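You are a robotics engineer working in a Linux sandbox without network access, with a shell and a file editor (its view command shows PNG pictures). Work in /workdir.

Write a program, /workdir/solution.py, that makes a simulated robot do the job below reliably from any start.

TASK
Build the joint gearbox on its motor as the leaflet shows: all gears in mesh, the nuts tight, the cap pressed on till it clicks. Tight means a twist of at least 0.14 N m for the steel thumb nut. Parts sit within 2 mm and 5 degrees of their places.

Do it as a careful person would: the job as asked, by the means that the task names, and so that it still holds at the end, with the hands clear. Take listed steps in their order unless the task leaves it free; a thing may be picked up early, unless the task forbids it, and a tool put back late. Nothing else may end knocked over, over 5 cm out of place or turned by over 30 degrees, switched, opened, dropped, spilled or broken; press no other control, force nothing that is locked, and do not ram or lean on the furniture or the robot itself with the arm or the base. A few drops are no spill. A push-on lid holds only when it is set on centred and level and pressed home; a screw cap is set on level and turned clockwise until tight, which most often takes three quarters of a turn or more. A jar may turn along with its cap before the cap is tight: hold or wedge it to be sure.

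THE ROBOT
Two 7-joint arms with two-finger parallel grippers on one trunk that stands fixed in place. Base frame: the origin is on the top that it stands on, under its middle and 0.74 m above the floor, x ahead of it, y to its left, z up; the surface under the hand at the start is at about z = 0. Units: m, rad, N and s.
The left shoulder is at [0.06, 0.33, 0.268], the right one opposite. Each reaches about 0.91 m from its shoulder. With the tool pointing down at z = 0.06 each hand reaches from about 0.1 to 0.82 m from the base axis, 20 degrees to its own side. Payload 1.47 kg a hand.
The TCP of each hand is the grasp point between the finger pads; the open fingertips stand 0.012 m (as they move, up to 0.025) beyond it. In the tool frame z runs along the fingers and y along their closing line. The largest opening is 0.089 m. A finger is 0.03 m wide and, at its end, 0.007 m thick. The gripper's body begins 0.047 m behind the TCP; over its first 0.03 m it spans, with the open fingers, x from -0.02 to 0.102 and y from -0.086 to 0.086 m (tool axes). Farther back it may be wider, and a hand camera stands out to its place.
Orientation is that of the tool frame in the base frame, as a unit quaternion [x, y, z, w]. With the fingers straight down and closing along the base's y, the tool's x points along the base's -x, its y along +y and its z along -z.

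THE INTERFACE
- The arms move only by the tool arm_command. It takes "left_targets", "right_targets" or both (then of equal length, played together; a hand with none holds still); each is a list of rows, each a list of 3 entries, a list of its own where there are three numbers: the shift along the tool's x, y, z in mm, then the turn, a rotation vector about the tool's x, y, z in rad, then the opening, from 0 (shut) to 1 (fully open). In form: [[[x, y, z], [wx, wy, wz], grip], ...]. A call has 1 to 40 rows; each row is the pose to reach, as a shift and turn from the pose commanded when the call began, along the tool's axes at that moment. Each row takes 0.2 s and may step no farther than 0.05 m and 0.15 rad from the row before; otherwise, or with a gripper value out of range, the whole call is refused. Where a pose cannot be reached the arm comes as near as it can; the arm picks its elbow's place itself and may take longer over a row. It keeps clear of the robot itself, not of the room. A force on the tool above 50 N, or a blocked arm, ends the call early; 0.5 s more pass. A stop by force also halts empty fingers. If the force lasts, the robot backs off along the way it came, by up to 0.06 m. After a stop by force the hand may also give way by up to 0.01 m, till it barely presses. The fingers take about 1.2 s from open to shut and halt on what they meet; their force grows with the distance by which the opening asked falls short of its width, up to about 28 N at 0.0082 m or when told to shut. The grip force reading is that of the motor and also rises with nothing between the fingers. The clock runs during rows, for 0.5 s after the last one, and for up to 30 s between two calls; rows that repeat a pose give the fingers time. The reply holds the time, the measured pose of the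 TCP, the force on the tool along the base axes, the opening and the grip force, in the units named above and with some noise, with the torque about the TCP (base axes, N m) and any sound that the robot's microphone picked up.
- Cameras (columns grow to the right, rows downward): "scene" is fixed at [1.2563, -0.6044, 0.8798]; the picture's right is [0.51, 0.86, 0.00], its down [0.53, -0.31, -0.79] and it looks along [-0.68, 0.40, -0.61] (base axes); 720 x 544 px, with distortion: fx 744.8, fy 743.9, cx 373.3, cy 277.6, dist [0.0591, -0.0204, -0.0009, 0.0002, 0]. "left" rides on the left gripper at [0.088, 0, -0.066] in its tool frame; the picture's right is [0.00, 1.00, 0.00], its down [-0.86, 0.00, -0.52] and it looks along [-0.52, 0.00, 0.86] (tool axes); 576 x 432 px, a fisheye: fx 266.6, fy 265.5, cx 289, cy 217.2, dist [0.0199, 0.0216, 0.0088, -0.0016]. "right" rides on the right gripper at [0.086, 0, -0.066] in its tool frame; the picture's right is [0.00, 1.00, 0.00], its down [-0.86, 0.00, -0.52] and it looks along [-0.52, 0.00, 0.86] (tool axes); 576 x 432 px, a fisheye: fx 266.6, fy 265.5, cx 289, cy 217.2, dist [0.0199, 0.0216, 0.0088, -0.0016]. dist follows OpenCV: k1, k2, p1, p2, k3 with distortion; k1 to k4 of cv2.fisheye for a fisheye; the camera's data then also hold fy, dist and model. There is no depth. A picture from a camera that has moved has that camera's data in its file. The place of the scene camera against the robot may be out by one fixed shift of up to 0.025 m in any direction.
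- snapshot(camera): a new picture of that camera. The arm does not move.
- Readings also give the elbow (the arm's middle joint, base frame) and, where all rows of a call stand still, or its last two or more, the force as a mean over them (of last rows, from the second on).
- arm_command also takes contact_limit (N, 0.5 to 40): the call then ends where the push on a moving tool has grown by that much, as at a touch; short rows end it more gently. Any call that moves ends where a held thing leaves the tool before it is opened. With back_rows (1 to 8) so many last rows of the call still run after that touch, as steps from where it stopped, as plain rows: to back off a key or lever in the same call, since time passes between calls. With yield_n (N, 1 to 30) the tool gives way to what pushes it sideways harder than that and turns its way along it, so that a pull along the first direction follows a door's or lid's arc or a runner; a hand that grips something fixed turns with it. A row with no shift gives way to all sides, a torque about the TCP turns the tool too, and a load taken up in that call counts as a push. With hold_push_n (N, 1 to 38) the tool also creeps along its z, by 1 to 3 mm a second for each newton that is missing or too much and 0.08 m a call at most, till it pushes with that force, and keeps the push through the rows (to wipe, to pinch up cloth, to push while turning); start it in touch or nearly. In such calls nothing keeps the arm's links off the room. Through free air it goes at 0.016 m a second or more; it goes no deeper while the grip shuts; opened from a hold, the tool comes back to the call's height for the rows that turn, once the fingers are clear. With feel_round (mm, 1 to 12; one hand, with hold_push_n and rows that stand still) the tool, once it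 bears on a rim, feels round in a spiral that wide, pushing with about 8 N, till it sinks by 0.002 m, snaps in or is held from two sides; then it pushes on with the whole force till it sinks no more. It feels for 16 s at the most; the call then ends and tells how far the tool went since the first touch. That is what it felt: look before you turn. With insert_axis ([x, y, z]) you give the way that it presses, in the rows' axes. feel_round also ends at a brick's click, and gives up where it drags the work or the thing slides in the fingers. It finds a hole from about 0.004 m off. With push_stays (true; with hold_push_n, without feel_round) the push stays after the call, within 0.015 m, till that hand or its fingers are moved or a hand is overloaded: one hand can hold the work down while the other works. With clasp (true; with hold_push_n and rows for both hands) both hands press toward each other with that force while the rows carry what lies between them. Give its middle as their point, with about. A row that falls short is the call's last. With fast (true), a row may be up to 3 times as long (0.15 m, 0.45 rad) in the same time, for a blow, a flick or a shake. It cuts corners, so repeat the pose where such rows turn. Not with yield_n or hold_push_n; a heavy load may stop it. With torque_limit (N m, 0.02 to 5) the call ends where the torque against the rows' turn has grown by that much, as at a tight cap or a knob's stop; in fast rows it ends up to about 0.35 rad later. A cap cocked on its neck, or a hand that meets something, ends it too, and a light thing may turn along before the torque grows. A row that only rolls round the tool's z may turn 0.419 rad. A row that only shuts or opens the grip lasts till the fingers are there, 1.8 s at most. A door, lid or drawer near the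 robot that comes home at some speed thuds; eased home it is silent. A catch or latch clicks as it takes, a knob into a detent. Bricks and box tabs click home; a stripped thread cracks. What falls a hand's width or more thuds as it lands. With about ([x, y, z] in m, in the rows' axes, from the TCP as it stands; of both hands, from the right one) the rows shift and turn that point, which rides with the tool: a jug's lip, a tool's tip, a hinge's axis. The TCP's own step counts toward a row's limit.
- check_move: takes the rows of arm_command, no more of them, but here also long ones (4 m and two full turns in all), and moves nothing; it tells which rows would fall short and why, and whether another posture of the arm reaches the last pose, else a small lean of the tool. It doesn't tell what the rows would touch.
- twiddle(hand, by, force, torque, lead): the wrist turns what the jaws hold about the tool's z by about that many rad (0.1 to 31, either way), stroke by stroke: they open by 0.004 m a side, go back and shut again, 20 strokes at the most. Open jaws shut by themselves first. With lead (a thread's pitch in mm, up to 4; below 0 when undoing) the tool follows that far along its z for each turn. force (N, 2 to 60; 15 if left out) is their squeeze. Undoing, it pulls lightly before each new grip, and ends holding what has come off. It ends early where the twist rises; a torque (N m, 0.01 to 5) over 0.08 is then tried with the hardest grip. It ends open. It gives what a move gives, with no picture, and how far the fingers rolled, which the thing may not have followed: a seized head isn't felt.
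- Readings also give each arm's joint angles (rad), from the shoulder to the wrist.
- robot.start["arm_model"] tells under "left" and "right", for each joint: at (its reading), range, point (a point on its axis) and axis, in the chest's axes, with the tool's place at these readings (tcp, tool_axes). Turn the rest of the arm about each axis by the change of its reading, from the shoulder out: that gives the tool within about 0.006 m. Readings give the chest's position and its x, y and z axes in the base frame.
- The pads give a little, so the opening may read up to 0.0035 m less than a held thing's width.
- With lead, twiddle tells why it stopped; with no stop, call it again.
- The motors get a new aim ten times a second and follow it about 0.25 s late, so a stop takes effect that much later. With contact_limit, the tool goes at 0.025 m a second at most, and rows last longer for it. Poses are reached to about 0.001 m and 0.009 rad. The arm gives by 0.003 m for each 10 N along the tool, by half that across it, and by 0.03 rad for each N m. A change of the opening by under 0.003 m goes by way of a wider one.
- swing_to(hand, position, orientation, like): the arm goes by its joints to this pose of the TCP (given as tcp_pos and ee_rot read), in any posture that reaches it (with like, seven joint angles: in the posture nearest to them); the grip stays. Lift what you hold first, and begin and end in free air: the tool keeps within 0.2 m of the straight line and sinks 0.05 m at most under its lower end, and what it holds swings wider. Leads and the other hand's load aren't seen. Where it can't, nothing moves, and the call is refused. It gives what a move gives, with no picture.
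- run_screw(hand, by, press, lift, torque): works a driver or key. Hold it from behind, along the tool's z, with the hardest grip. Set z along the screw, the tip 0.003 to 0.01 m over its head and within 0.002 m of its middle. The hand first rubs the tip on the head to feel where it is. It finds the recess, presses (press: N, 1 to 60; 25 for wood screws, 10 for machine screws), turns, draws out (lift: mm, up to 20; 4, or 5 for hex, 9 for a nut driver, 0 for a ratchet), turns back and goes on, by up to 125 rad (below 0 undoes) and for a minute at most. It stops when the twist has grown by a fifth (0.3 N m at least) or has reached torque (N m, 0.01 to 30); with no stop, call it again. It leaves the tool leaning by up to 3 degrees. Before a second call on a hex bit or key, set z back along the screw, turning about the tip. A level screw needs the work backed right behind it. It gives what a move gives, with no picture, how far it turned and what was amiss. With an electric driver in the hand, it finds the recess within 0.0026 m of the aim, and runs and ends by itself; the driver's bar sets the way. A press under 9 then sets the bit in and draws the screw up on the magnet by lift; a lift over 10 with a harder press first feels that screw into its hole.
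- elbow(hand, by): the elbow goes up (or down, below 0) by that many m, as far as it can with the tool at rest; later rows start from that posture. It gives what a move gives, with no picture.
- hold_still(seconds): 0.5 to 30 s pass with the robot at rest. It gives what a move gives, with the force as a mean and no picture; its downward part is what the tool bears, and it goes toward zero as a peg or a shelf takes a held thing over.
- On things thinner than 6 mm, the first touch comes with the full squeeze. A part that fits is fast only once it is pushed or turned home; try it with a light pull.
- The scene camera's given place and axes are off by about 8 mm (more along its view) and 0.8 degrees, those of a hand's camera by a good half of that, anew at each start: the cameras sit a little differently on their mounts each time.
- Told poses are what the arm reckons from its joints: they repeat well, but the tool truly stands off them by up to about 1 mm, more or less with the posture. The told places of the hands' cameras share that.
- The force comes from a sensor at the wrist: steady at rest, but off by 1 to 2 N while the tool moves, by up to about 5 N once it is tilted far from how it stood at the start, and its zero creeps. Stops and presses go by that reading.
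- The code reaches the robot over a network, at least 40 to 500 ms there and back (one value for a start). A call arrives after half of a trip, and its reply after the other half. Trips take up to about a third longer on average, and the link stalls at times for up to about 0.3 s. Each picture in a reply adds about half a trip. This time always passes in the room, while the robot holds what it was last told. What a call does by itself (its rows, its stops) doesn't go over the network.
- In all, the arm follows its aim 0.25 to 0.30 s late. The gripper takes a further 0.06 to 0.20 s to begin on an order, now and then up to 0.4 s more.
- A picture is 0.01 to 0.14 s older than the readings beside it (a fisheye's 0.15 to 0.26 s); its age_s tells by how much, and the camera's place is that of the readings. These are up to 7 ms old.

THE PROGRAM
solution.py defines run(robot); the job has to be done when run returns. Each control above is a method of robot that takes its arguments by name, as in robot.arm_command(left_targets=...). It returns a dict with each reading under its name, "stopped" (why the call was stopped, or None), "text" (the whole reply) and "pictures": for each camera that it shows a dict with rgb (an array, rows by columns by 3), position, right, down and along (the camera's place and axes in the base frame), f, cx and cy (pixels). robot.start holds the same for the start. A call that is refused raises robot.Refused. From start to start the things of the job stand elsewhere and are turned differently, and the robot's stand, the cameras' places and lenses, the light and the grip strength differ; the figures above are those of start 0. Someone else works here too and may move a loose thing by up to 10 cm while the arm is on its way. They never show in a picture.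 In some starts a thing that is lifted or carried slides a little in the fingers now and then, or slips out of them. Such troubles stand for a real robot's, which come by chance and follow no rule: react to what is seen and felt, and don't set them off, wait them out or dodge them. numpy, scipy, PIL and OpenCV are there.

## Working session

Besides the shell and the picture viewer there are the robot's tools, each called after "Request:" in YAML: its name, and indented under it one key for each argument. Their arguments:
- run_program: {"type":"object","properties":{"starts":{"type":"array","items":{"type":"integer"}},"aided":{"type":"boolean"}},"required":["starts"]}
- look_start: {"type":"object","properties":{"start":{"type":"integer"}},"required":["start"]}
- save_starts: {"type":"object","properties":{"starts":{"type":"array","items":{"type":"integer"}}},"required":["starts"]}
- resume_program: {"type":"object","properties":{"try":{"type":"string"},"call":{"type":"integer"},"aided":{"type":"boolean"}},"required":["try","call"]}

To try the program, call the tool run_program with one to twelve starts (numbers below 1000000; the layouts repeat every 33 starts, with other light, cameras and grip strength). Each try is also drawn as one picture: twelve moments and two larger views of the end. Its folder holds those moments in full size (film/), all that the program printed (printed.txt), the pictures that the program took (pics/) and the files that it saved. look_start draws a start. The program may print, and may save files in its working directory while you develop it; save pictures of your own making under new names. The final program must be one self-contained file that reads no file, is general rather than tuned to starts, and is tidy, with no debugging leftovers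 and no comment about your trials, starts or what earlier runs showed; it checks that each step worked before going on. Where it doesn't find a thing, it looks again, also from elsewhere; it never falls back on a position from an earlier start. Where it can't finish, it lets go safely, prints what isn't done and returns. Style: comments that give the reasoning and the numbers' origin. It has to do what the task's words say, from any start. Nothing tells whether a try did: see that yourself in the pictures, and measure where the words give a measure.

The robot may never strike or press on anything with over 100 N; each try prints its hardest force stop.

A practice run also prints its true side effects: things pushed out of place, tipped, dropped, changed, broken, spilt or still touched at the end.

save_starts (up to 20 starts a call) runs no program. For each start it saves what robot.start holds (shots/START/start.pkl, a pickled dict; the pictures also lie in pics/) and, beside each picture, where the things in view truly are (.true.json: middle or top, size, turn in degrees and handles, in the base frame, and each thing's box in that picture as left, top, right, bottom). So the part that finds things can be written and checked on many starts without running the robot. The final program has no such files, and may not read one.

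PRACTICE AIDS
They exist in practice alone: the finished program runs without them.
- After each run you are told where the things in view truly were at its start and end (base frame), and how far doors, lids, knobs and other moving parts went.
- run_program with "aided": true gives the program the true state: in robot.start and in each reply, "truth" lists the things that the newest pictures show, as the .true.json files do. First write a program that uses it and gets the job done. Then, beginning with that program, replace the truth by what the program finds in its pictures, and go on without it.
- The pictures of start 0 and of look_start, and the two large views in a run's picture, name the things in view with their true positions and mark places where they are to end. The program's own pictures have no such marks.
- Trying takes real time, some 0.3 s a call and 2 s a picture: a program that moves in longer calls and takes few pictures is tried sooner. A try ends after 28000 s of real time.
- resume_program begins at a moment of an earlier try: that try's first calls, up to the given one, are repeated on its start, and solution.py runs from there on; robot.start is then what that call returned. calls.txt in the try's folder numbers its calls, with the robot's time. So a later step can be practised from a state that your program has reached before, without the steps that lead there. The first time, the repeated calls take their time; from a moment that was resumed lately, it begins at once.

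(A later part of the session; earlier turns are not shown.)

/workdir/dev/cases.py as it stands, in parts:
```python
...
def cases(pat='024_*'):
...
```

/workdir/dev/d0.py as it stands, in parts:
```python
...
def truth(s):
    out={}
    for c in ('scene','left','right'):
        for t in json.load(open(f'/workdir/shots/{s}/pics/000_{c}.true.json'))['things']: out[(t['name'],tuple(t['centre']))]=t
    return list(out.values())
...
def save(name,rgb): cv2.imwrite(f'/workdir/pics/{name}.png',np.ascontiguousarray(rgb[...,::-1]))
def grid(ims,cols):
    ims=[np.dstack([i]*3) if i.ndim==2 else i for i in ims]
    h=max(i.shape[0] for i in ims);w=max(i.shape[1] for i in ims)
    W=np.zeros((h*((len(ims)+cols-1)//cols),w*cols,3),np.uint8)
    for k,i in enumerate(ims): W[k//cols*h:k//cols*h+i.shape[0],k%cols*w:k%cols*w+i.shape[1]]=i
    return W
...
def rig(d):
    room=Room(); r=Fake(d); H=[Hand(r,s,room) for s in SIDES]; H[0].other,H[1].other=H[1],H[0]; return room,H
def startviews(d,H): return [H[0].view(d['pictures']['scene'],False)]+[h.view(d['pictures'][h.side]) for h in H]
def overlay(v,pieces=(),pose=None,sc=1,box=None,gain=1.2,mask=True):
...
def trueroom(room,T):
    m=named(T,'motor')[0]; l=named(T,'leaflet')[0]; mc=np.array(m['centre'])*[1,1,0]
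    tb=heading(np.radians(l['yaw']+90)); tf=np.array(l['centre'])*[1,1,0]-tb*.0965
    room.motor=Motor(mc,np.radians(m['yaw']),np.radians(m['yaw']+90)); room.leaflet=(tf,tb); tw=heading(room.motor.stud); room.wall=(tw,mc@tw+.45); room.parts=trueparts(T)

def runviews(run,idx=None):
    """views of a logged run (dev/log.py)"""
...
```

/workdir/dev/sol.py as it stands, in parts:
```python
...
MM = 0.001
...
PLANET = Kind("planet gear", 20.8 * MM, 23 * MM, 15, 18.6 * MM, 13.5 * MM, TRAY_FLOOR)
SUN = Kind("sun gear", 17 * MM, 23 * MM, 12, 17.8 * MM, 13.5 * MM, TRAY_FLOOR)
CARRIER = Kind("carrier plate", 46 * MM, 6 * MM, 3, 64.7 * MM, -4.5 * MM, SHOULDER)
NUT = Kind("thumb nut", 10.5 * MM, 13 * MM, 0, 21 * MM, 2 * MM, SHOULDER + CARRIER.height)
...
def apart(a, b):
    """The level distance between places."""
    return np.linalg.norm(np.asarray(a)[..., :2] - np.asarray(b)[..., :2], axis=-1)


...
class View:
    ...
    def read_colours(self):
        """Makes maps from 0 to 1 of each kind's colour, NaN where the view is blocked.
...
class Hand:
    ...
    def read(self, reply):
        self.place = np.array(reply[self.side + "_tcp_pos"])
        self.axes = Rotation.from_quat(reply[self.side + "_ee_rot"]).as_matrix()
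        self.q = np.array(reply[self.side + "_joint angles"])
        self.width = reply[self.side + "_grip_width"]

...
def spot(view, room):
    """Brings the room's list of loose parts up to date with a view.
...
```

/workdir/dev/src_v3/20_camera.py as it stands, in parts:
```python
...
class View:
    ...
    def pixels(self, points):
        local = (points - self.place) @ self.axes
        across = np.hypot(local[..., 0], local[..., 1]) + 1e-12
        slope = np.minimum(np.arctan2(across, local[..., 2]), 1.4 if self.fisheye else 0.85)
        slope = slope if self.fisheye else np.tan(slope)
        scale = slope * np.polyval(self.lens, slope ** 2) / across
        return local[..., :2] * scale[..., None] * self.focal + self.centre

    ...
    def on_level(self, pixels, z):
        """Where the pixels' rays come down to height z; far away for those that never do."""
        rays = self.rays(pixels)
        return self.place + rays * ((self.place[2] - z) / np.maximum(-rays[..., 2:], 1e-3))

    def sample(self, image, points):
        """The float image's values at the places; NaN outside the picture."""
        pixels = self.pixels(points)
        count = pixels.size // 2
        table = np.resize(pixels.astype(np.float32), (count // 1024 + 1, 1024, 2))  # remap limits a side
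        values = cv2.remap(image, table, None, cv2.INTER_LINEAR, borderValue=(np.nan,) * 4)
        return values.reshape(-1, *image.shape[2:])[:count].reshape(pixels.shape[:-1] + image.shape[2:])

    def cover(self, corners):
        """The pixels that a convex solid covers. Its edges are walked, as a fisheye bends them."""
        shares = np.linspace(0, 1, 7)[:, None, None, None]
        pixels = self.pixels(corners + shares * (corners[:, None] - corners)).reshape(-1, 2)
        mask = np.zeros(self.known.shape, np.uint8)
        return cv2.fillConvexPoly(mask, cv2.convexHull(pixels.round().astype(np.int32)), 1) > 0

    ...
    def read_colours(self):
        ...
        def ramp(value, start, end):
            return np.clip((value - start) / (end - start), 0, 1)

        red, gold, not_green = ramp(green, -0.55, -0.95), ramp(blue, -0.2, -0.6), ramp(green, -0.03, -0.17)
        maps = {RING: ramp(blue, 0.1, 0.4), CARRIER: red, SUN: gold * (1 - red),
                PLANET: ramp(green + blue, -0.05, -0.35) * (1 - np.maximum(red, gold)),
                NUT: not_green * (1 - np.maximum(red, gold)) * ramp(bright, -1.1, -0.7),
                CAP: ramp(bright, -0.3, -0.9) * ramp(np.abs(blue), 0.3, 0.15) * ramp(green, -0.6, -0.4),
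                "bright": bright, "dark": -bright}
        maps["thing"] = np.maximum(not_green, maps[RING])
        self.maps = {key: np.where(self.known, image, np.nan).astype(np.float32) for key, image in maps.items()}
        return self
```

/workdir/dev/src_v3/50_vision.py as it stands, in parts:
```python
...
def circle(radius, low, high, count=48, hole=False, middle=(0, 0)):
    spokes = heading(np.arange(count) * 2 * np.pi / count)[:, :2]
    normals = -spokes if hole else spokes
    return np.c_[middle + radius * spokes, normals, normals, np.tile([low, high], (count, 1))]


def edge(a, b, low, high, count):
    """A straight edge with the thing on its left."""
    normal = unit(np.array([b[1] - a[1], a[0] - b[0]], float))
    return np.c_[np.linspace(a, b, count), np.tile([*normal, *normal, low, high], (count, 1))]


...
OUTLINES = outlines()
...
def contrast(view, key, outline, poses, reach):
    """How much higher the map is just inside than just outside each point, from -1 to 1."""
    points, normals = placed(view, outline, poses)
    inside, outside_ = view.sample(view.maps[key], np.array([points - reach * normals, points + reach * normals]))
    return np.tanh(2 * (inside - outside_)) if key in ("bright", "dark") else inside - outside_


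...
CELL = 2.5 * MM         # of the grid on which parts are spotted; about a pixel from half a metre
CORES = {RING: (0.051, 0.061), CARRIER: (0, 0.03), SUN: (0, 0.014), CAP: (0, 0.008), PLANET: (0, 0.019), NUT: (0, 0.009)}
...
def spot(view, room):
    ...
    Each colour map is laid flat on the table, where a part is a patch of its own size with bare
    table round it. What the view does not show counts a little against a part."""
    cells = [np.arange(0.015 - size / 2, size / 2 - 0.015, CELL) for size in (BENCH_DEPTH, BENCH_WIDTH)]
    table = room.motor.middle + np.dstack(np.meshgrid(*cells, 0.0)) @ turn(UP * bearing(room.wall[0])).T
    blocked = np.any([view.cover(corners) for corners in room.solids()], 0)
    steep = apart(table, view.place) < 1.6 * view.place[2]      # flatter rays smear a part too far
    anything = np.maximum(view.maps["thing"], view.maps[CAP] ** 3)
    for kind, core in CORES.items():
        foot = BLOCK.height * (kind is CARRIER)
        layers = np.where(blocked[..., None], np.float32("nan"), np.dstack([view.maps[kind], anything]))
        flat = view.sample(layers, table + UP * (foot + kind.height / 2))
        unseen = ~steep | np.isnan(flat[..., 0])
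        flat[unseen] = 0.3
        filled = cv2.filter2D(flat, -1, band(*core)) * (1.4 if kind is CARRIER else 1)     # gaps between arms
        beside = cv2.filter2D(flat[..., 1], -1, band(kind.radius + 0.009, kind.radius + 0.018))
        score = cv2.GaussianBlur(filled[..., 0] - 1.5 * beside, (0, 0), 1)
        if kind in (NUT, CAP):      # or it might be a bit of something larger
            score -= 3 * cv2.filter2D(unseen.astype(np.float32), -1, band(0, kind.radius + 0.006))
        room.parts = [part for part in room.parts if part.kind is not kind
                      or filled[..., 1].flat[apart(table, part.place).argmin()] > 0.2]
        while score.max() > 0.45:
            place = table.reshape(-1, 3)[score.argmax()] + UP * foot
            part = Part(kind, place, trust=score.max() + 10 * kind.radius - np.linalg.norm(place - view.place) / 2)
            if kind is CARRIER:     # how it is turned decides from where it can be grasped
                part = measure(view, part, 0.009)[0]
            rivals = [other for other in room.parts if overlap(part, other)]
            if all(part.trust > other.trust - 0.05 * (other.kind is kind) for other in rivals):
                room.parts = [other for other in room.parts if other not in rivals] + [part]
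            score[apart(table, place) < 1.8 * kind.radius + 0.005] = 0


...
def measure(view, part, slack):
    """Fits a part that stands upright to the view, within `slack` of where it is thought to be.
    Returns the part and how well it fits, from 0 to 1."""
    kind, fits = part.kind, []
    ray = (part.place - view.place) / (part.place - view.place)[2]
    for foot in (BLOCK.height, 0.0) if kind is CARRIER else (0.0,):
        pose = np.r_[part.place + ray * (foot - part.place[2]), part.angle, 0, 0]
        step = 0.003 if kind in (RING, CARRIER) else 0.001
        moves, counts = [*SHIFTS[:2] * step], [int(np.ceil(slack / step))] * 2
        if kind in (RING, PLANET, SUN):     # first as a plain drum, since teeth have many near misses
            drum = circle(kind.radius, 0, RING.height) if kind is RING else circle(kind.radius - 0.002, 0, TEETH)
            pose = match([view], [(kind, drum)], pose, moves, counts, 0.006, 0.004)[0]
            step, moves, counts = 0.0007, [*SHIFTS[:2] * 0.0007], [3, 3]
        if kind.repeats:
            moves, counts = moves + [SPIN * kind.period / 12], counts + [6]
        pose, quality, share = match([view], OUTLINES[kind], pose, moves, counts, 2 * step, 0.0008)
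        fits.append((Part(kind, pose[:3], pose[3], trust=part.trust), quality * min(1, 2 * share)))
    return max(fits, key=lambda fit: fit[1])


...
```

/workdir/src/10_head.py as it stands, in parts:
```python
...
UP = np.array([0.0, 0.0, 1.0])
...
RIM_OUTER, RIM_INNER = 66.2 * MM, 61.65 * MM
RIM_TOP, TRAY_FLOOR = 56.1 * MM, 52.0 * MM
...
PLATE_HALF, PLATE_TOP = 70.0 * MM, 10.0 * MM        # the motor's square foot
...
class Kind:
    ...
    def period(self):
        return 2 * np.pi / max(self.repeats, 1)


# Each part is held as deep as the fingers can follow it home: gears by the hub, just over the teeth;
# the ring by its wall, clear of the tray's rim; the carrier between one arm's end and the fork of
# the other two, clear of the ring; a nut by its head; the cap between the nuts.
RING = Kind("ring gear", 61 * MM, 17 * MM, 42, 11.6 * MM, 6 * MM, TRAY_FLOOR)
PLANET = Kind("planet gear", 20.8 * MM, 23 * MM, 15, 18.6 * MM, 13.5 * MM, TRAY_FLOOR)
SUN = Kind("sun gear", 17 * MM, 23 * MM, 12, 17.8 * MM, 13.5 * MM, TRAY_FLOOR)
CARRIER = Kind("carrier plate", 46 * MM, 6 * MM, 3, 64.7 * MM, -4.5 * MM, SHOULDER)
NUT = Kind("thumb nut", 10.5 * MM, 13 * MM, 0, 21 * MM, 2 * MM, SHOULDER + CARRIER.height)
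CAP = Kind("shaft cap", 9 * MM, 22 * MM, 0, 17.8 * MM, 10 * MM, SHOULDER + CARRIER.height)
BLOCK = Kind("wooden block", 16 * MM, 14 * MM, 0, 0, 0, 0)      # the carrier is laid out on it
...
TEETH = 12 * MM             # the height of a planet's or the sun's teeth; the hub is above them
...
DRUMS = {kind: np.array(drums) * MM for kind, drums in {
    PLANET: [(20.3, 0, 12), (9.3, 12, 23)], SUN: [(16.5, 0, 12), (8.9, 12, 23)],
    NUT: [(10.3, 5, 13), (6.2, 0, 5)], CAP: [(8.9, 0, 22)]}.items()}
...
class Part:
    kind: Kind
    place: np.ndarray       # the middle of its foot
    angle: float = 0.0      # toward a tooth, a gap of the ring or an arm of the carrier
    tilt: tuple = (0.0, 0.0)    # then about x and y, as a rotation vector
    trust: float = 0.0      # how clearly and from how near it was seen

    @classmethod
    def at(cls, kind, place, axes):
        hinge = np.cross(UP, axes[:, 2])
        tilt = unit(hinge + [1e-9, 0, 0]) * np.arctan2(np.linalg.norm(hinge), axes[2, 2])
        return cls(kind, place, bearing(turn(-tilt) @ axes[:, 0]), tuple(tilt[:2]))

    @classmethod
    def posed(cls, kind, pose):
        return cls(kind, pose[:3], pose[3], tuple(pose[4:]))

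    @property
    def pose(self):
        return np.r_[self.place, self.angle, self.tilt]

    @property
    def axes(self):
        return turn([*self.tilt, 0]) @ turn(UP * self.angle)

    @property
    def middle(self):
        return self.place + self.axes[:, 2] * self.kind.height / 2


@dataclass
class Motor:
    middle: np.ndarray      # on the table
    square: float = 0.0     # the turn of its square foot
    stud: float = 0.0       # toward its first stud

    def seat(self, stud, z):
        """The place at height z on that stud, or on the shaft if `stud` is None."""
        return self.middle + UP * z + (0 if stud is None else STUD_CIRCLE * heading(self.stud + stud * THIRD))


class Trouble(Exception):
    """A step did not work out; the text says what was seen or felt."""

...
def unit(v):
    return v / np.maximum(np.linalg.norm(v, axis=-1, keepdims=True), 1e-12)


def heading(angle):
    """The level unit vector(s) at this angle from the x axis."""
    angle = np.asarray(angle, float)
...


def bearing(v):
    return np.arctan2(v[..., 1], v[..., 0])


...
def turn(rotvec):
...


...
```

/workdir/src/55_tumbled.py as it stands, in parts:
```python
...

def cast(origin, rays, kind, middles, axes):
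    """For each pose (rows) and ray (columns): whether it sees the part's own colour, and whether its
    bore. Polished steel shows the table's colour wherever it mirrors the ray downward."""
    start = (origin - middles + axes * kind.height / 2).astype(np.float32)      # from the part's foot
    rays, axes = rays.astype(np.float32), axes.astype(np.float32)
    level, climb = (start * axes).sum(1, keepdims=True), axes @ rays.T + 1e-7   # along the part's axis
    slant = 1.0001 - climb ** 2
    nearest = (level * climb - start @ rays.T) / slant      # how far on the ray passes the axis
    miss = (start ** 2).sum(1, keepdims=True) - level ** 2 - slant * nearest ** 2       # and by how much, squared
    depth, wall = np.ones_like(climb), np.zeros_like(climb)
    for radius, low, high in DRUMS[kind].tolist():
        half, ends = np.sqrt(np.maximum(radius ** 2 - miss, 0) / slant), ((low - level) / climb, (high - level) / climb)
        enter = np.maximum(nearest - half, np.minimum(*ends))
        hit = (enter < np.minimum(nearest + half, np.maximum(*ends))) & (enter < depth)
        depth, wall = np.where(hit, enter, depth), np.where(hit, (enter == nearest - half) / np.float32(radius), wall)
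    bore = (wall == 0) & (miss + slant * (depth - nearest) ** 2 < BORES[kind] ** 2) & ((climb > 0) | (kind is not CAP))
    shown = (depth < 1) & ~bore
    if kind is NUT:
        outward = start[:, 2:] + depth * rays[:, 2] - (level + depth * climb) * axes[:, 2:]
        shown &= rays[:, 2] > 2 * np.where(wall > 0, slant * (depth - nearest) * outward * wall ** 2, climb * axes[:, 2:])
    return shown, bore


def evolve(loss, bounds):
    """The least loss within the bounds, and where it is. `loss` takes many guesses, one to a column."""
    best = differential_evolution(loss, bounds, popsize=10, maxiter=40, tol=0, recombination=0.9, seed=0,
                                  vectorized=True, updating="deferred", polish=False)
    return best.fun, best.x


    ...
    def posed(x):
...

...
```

```bash
cd /workdir/dev; cat > q15.py <<'E'
from d0 import *
D=pickle.load(open('/workdir/runs/023_start2/log.pkl','rb'))
for t in D['troubles']:
    print(t['t'],[ (k,np.round(v,3)) for k,v in t['last'].items() if 'tcp' in k or 'joint' in k])
for e in D['log']:
    if 400<e['last']['t']<430: print(e['last']['t'],e['cam'],[ (k,np.round(v,3)) for k,v in e['last'].items() if 'tcp' in k or 'joint' in k])
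E
python q15.py; awk '$2>404 && $2<422' ../runs/023_start2/calls.txt
```

```text
205.0 [('left_tcp_pos', array([0.553, 0.173, 0.039])), ('left_joint angles', array([ 0.34 ,  0.438, -0.033,  2.053,  0.026,  0.649, -2.241])), ('right_tcp_pos', array([ 0.48, -0.33,  0.44])), ('right_joint angles', array([ 0.724, -0.166, -0.63 ,  1.569, -0.101,  1.703,  0.089])), ("left joints allow a turn about the tool's z of", array([ 1.571, -5.934]))]
418.0 [('left_tcp_pos', array([0.48 , 0.329, 0.44 ])), ('left_joint angles', array([ 0.009, -0.127, -0.005,  1.569,  0.   ,  1.702,  0.002])), ('right_tcp_pos', array([0.517, 0.024, 0.16 ])), ('right_joint angles', array([ 0.424,  0.443,  0.279,  1.665, -0.136,  1.065, -1.333])), ("right joints allow a turn about the tool's z of", array([ 5.061, -2.094]))]
462.6 [('left_tcp_pos', array([0.7  , 0.044, 0.07 ])), ('left_joint angles', array([ 0.447,  1.038, -0.052,  0.909,  0.045,  1.199,  1.323])), ('right_tcp_pos', array([ 0.499, -0.12 ,  0.25 ])), ('right_joint angles', array([ 0.386,  0.042,  0.063,  1.929, -0.003,  1.168, -2.058])), ("left joints allow a turn about the tool's z of", array([ 4.712, -1.92 ]))]
507.1 [('left_tcp_pos', array([0.694, 0.043, 0.066])), ('left_joint angles', array([ 0.417,  1.019,  0.016,  0.953, -0.012,  1.178, -1.836])), ('right_tcp_pos', array([ 0.466, -0.221,  0.44 ])), ('right_joint angles', array([ 0.244, -0.127,  0.012,  1.569,  0.005,  1.702, -0.005])), ("left joints allow a turn about the tool's z of", array([ 1.396, -5.236]))]
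595.9 [('left_tcp_pos', array([0.63 , 0.096, 0.149])), ('left_joint angles', array([ 0.304,  0.567,  0.113,  1.492, -0.072,  1.087, -1.206])), ('right_tcp_pos', array([ 0.466, -0.222,  0.44 ])), ('right_joint angles', array([ 0.244, -0.127,  0.012,  1.569,  0.005,  1.7  , -0.005])), ("left joints allow a turn about the tool's z of", array([ 2.094, -4.712]))]
405.3 right [('left_tcp_pos', array([0.424, 0.12 , 0.44 ])), ('left_joint angles', array([ 0.49 , -0.129,  0.03 ,  1.569,  0.003,  1.698, -0.005])), ('right_tcp_pos', array([ 0.478, -0.259,  0.021])), ('right_joint angles', array([ 0.115,  0.253,  0.049,  2.423, -0.024,  0.464,  0.698]))]
426.2 right [('left_tcp_pos', array([0.48 , 0.329, 0.44 ])), ('left_joint angles', array([ 0.009, -0.127, -0.005,  1.569,  0.   ,  1.702,  0.002])), ('right_tcp_pos', array([ 0.5 , -0.12,  0.25])), ('right_joint angles', array([ 0.508,  0.051, -0.065,  1.918,  0.005,  1.18 ,  2.217]))]
223 405.3 s hold_still
224 405.7 s snapshot
225 407.8 s arm_command
226 410.2 s swing_to
227 413.6 s arm_command
228 414.9 s swing_to
229 418.0 s arm_command
230 419.9 s arm_command
```

```bash
cd /workdir/dev; cat > r3.py <<'E'
from cases import *
C=pickle.load(open('/tmp/cases.pkl','rb'))
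def show(name,kind,c,tilt,V,room):
    out=[]
    for v in V:
        room.parts=[]; v.read_colours(); spot(v,room)
        n=[p for p in room.parts if apart(p.middle,c)<.03]
        out.append(','.join('%s %.2f %.0fmm'%(p.kind.name[:4],p.trust-10*p.kind.radius+np.linalg.norm(p.place-v.place)/2,apart(p.middle,c)/MM) for p in n) or 'NONE')
    print(name,kind.name[:6],tilt,'|'.join(out))
for c in C:
    if c['tilt']: show(c['run'],c['kind'],c['c'],c['tilt'],[c['far']]+c['views'],c['room'])
for run,kind in (('022_start5',PLANET),('022_start29',SUN),('023_start2',NUT),('023_start24',NUT),('022_start24',CARRIER)):
    D=pickle.load(open(f'/workdir/runs/{run}/log.pkl','rb'))['log']
    I=[i for i,e in enumerate(D) if 'recover' in e['who']][-3:]
    room,H,V=runviews(run,I); trueroom(room,truth(int(run.split('start')[1])))
    t=[t for v in V for t in v.truth if kind.name in t['name'] and t['tilt']>3][0]
    show(run,kind,np.array(t['centre']),t['tilt'],V,room)
E
python r3.py
```

```text
024_start0 thumb  180 thum 0.89 2mm|thum 0.84 3mm|thum 0.82 1mm|thum 0.82 1mm|thum 0.80 2mm
024_start0 shaft  180 shaf 0.78 2mm|shaf 0.89 2mm|shaf 0.92 2mm|shaf 0.88 1mm|shaf 0.89 4mm
024_start0 thumb  45 thum 0.68 3mm|thum 0.64 5mm|thum 0.75 5mm|thum 0.69 1mm|thum 0.59 1mm
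024_start0 thumb  90 thum 0.67 3mm|thum 0.72 6mm|thum 0.73 10mm|thum 0.65 5mm|thum 0.57 9mm
024_start1 thumb  180 thum 0.93 1mm|thum 0.86 1mm|thum 0.86 2mm|thum 0.87 3mm
024_start1 thumb  90 thum 0.75 5mm|thum 0.73 5mm|thum 0.77 11mm|thum 0.77 8mm|thum 0.65 8mm
024_start3 thumb  90 thum 0.68 2mm|thum 0.58 8mm|thum 0.70 7mm|thum 0.62 10mm|thum 0.68 9mm
024_start3 shaft  90 shaf 0.90 2mm|shaf 0.79 4mm|shaf 0.91 2mm
024_start3 thumb  90 thum 0.79 10mm|thum 0.71 8mm|shaf 0.47 9mm,thum 0.55 9mm|thum 0.69 8mm|thum 0.74 9mm
024_start9 planet 180 plan 0.80 2mm|plan 0.94 9mm|plan 0.96 7mm|plan 0.93 5mm|plan 0.95 7mm
024_start9 thumb  90 thum 0.66 1mm|thum 0.73 6mm|thum 0.60 10mm|thum 0.68 7mm|thum 0.68 12mm
024_start9 shaft  90 shaf 0.84 0mm|shaf 0.87 3mm|shaf 0.81 3mm|shaf 0.93 5mm|shaf 0.95 3mm
022_start5 planet 180 plan 0.83 4mm|plan 0.86 2mm|plan 0.83 2mm
022_start29 sun ge 122 sun  0.78 2mm|sun  0.68 2mm|sun  0.82 5mm
023_start2 thumb  90 thum 0.71 4mm|thum 0.71 2mm|thum 0.73 4mm
023_start24 thumb  180 thum 0.89 0mm|thum 0.91 0mm|thum 0.86 0mm
022_start24 carrie 13 NONE|NONE|NONE
```

```bash
cd /workdir; python - <<'E'
p='src/10_head.py'; s=open(p).read()
s=s.replace('''    trust: float = 0.0      # how clearly and from how near it was seen

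''','''    trust: float = 0.0      # how clearly and from how near it was seen
    examined: bool = False  # seen from several sides, so that its height and tilt are known

''')
s=s.replace('''        return self.place + self.axes[:, 2] * self.kind.height / 2

''','''        return self.place + self.axes[:, 2] * self.kind.height / 2

    @property
    def slope(self):
        return np.linalg.norm(self.tilt)

    @property
    def lowest(self):
        return self.middle[2] - self.kind.underside(np.cos(self.slope))

    @property
    def standing(self):
        """Whether it stands as it was laid out: upright on the table, or the carrier on its block."""
        return self.slope < 0.12 and np.abs(np.subtract(self.kind.bases, self.place[2])).min() < 0.003

''')
s=s.replace('''        return 2 * np.pi / max(self.repeats, 1)
''','''        return 2 * np.pi / max(self.repeats, 1)

    @property
    def bases(self):
        return (BLOCK.height, 0.0) if self is CARRIER else (0.0,)

    def underside(self, rise):
        """How far it reaches below its middle, if its axis has that much of an upward component."""
        drums = DRUMS.get(self, [(self.radius, 0, self.height)])
        return np.max([radius * np.sqrt(np.maximum(1 - rise ** 2, 0)) + (self.height / 2 - z) * rise
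                       for radius, *ends in drums for z in ends], 0)
''')
open(p,'w').write(s)

p='src/20_camera.py'; s=open(p).read()
s=s.replace('''                "bright": bright, "dark": -bright}''','''                "green": green, "blue": blue, "bright": bright, "dark": -bright}''')
open(p,'w').write(s)

p='src/50_vision.py'; s=open(p).read()
s=s.replace("foot = BLOCK.height * (kind is CARRIER)","foot = kind.bases[0]")
s=s.replace("for foot in (BLOCK.height, 0.0) if kind is CARRIER else (0.0,):","for foot in kind.bases:")
s=s.replace("filled[..., 1].flat[apart(table, part.place).argmin()] > 0.2]","filled[..., 1].flat[apart(table, part.middle).argmin()] > 0.2]")
s=s.replace("if all(part.trust > other.trust - 0.05 * (other.kind is kind) for other in rivals):","if all(part.trust > other.trust - 0.05 * (other.kind is kind) and not other.examined for other in rivals):")
open(p,'w').write(s)

p='src/55_tumbled.py'; s=open(p).read()
a=s.index('def cast'); b=s.index('def evolve')
cast=s[a:b].replace("def cast(origin, rays, kind, middles, axes):","def cast(origin, rays, kind, poses):").replace(
'''    start = (origin - middles + axes * kind.height / 2).astype(np.float32)      # from the part's foot
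    rays, axes = rays.astype(np.float32), axes.astype(np.float32)
''','''    axes = turn(np.c_[poses[:, 4:], np.zeros(len(poses))])[:, :, 2]
    start, rays, axes = (array.astype(np.float32) for array in (origin - poses[:, :3], rays, axes))
''')
s=s[:a]+cast+'''def drum_score(views, part, slack):
    """A function that scores poses of a small part: up to 1 for each ray that meets it, by how well
    the view there agrees. It is scaled by the number of such rays in an average pose."""
    kind, patches = part.kind, []
    size = np.hypot(kind.radius, kind.height / 2)
    steps = np.linspace(-1, 1, 44) * (size + slack)
    for view in views:
        across = turn(np.cross(view.axes[:, 2], unit(part.middle - view.place))) @ view.axes[:, :2]
        points = part.middle + np.dstack(np.meshgrid(steps, steps)).reshape(-1, 2) @ across.T
        colour, bright = (view.sample(view.maps[key], points) for key in (kind, "bright"))
        usual = np.median(bright[colour > 0.5]) if (colour > 0.5).any() else np.nan
        gains = [2 * colour - 1, np.clip((usual - bright) / 0.2, 0, 3) - 1 + 0 * colour]      # a bore is darker by 0.4
        patches.append((view.place, unit(points - view.place), np.nan_to_num(gains)))
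    count = len(views) * 2 * (size / (steps[1] - steps[0])) ** 2
    return lambda poses: sum(marks @ gain for origin, rays, gains in patches
                             for marks, gain in zip(cast(origin, rays, kind, poses), gains)) / count


def outline_score(views, part, slack):
    """A function that scores poses of the ring or the carrier by the mean contrast of its outline."""
    kind = part.kind
    outline = OUTLINES[kind][0][1]
    if kind is RING:
        outline = np.r_[circle(RING.radius, 0, RING.height), circle(0.053, 0, RING.height, hole=True)]
    return lambda poses: np.mean([np.nan_to_num(contrast(view, kind, outline, poses, reach))
                                  for view in views for reach in (slack / 3, slack / 6)], (0, 2))


def fit_pose(views, part, slack, lowest, bands):
    """Fits a part within `slack` of where it is thought to be, with its lowest point in the range
    `lowest` and its axis in one of the `bands`: ranges of bearing and tilt. The bands are fitted one
    by one, as a part looks much the same either way up. Returns it and how well it fits."""
    def poses(x):
        tilts = x[4][:, None] * heading(x[3] + np.pi / 2)
        axes = turn(tilts)[:, :, 2]
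        middles = np.c_[x[0], x[1], x[2] + kind.underside(axes[:, 2])]
        return np.c_[middles - axes * kind.height / 2, x[5], tilts[:, :2]]

    kind = part.kind
    score = (drum_score if kind in DRUMS else outline_score)(views, part, slack + np.ptp(lowest) / 4)
    where = [*np.add.outer(part.middle[:2], [-slack, slack]), lowest]
    spin = part.angle + np.array([-1.2, 1.2]) * (kind is CARRIER)
    best = min((differential_evolution(lambda x: -score(poses(x)), [*where, *band, spin], popsize=10, maxiter=40, tol=0,
                                       recombination=0.9, seed=0, vectorized=True, updating="deferred", polish=False)
                for band in bands), key=lambda fit: fit.fun)
    return replace(Part.posed(kind, poses(best.x[:, None])[0]), trust=part.trust, examined=True), -best.fun


def band_round(axis):
    return np.add.outer([bearing(axis), np.arccos(np.clip(axis[2], -1, 1))], [-0.3, 0.3])


def identify(views, part, slack, lowest):
    """Fits a part whichever way up it lies; the ring and the carrier are too wide to stand on edge."""
    edges = np.radians([0, 25, 70, 110, 155, 180] if part.kind in DRUMS else [0, 15, 50])
    part, _ = fit_pose(views, part, slack, lowest, [((-3.6, 3.6), tilts) for tilts in zip(edges, edges[1:])])
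    bands = [band_round(way * part.axes[:, 2]) for way in ((1, -1) if part.kind in DRUMS else (1,))]
    return fit_pose(views, part, 0.003, np.clip(part.lowest + np.array([-0.004, 0.004]), *lowest), bands)


def keep_changes(view, before, kind):
    """Leaves in a kind's map only what has changed since an earlier view from the same pose."""
    points, change = view.on_level(view.grid, RING.home + TEETH), 0
    for key, unit_change in (("green", 0.12), ("blue", 0.1), ("bright", 0.35)):
        old, new = np.nan_to_num(before.sample(before.maps[key], points)), view.maps[key]
        beyond = np.maximum(new - ndimage.maximum_filter(old, 3), ndimage.minimum_filter(old, 3) - new)
        change = np.maximum(change, beyond / unit_change)
    view.maps[kind] = view.maps[kind] * np.clip(2 * change - 0.5, 0, 1).astype(np.float32)


def find_fallen(pairs, kind, motor):
    """Finds a part that has fallen on or beside the motor, from pairs of views after and before."""
    views = [view for view, _ in pairs]
    for view, before in pairs:
        keep_changes(view, before, kind)
    cells = np.arange(-0.125, 0.125, CELL)
    fits = []
    for levels in (np.arange(TRAY_FLOOR, 0.1, 0.005), (0.0, PLATE_TOP)):
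        places = motor.middle + np.stack(np.meshgrid(cells, cells, np.add(levels, kind.height / 2)), -1)
        seen = np.array([view.sample(view.maps[kind], places) for view in views])
        agreed = np.nansum(seen, 0) / np.maximum(np.isfinite(seen).sum(0), 1)
        filled = cv2.filter2D(agreed.astype(np.float32), -1, band(*CORES[kind]))
        middle = places.reshape(-1, 3)[filled.argmax()]
        if filled.max() > 0.25:
            lowest = np.clip(middle[2] - kind.height / 2 + np.array([-0.015, 0.01]), levels[0] - 0.008, levels[-1])
            fits.append(identify(views, Part(kind, middle - UP * kind.height / 2), 0.006 + kind.radius / 4, lowest))
        for view in views:      # the tray hides what lies lower
            view.maps[kind][view.cover(motor.seat(None, RIM_TOP) + RIM_OUTER * heading(np.arange(16) * np.pi / 8))] = np.nan
    return max(fits, key=lambda fit: fit[1], default=(None, 0.0))
'''
open(p,'w').write(s)
E
cd dev; cat > q16.py <<'E'
from d0 import *
ims=[]
for s in (0,5):
    d=start(s); room,H=rig(d); trueroom(room,truth(s)); v=startviews(d,H)[0]; c=v.pixels(room.motor.middle+UP*.04).astype(int)
    ims.append(overlay(v,sc=4,box=(c[0]-75,c[1]-60,c[0]+75,c[1]+60),mask=False))
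room,H,V=runviews('024_start3',range(6,60))
trueroom(room,truth(3)); V=[v for v in V if 'four' in v.who and np.abs(v.pixels(room.motor.middle+UP*.03)-[288,216]).max()<200]
V.sort(key=lambda v:apart(v.place,room.motor.middle))
for v in V[:2]:
    c=np.clip(v.pixels(room.motor.middle+UP*.03).astype(int),100,[476,332]); ims.append(overlay(v,[(0,circle(.045,.01,.01),np.r_[room.motor.middle,0,0,0]),(0,circle(RIM_OUTER,.047,.047),np.r_[room.motor.middle,0,0,0])],sc=2.4,box=(c[0]-100,c[1]-100,c[0]+100,c[1]+100),mask=False))
save('motor',grid(ims,4))
E
cd ..; dev/mk.sh; cd dev; python q16.py
```

```text
(no output)
```

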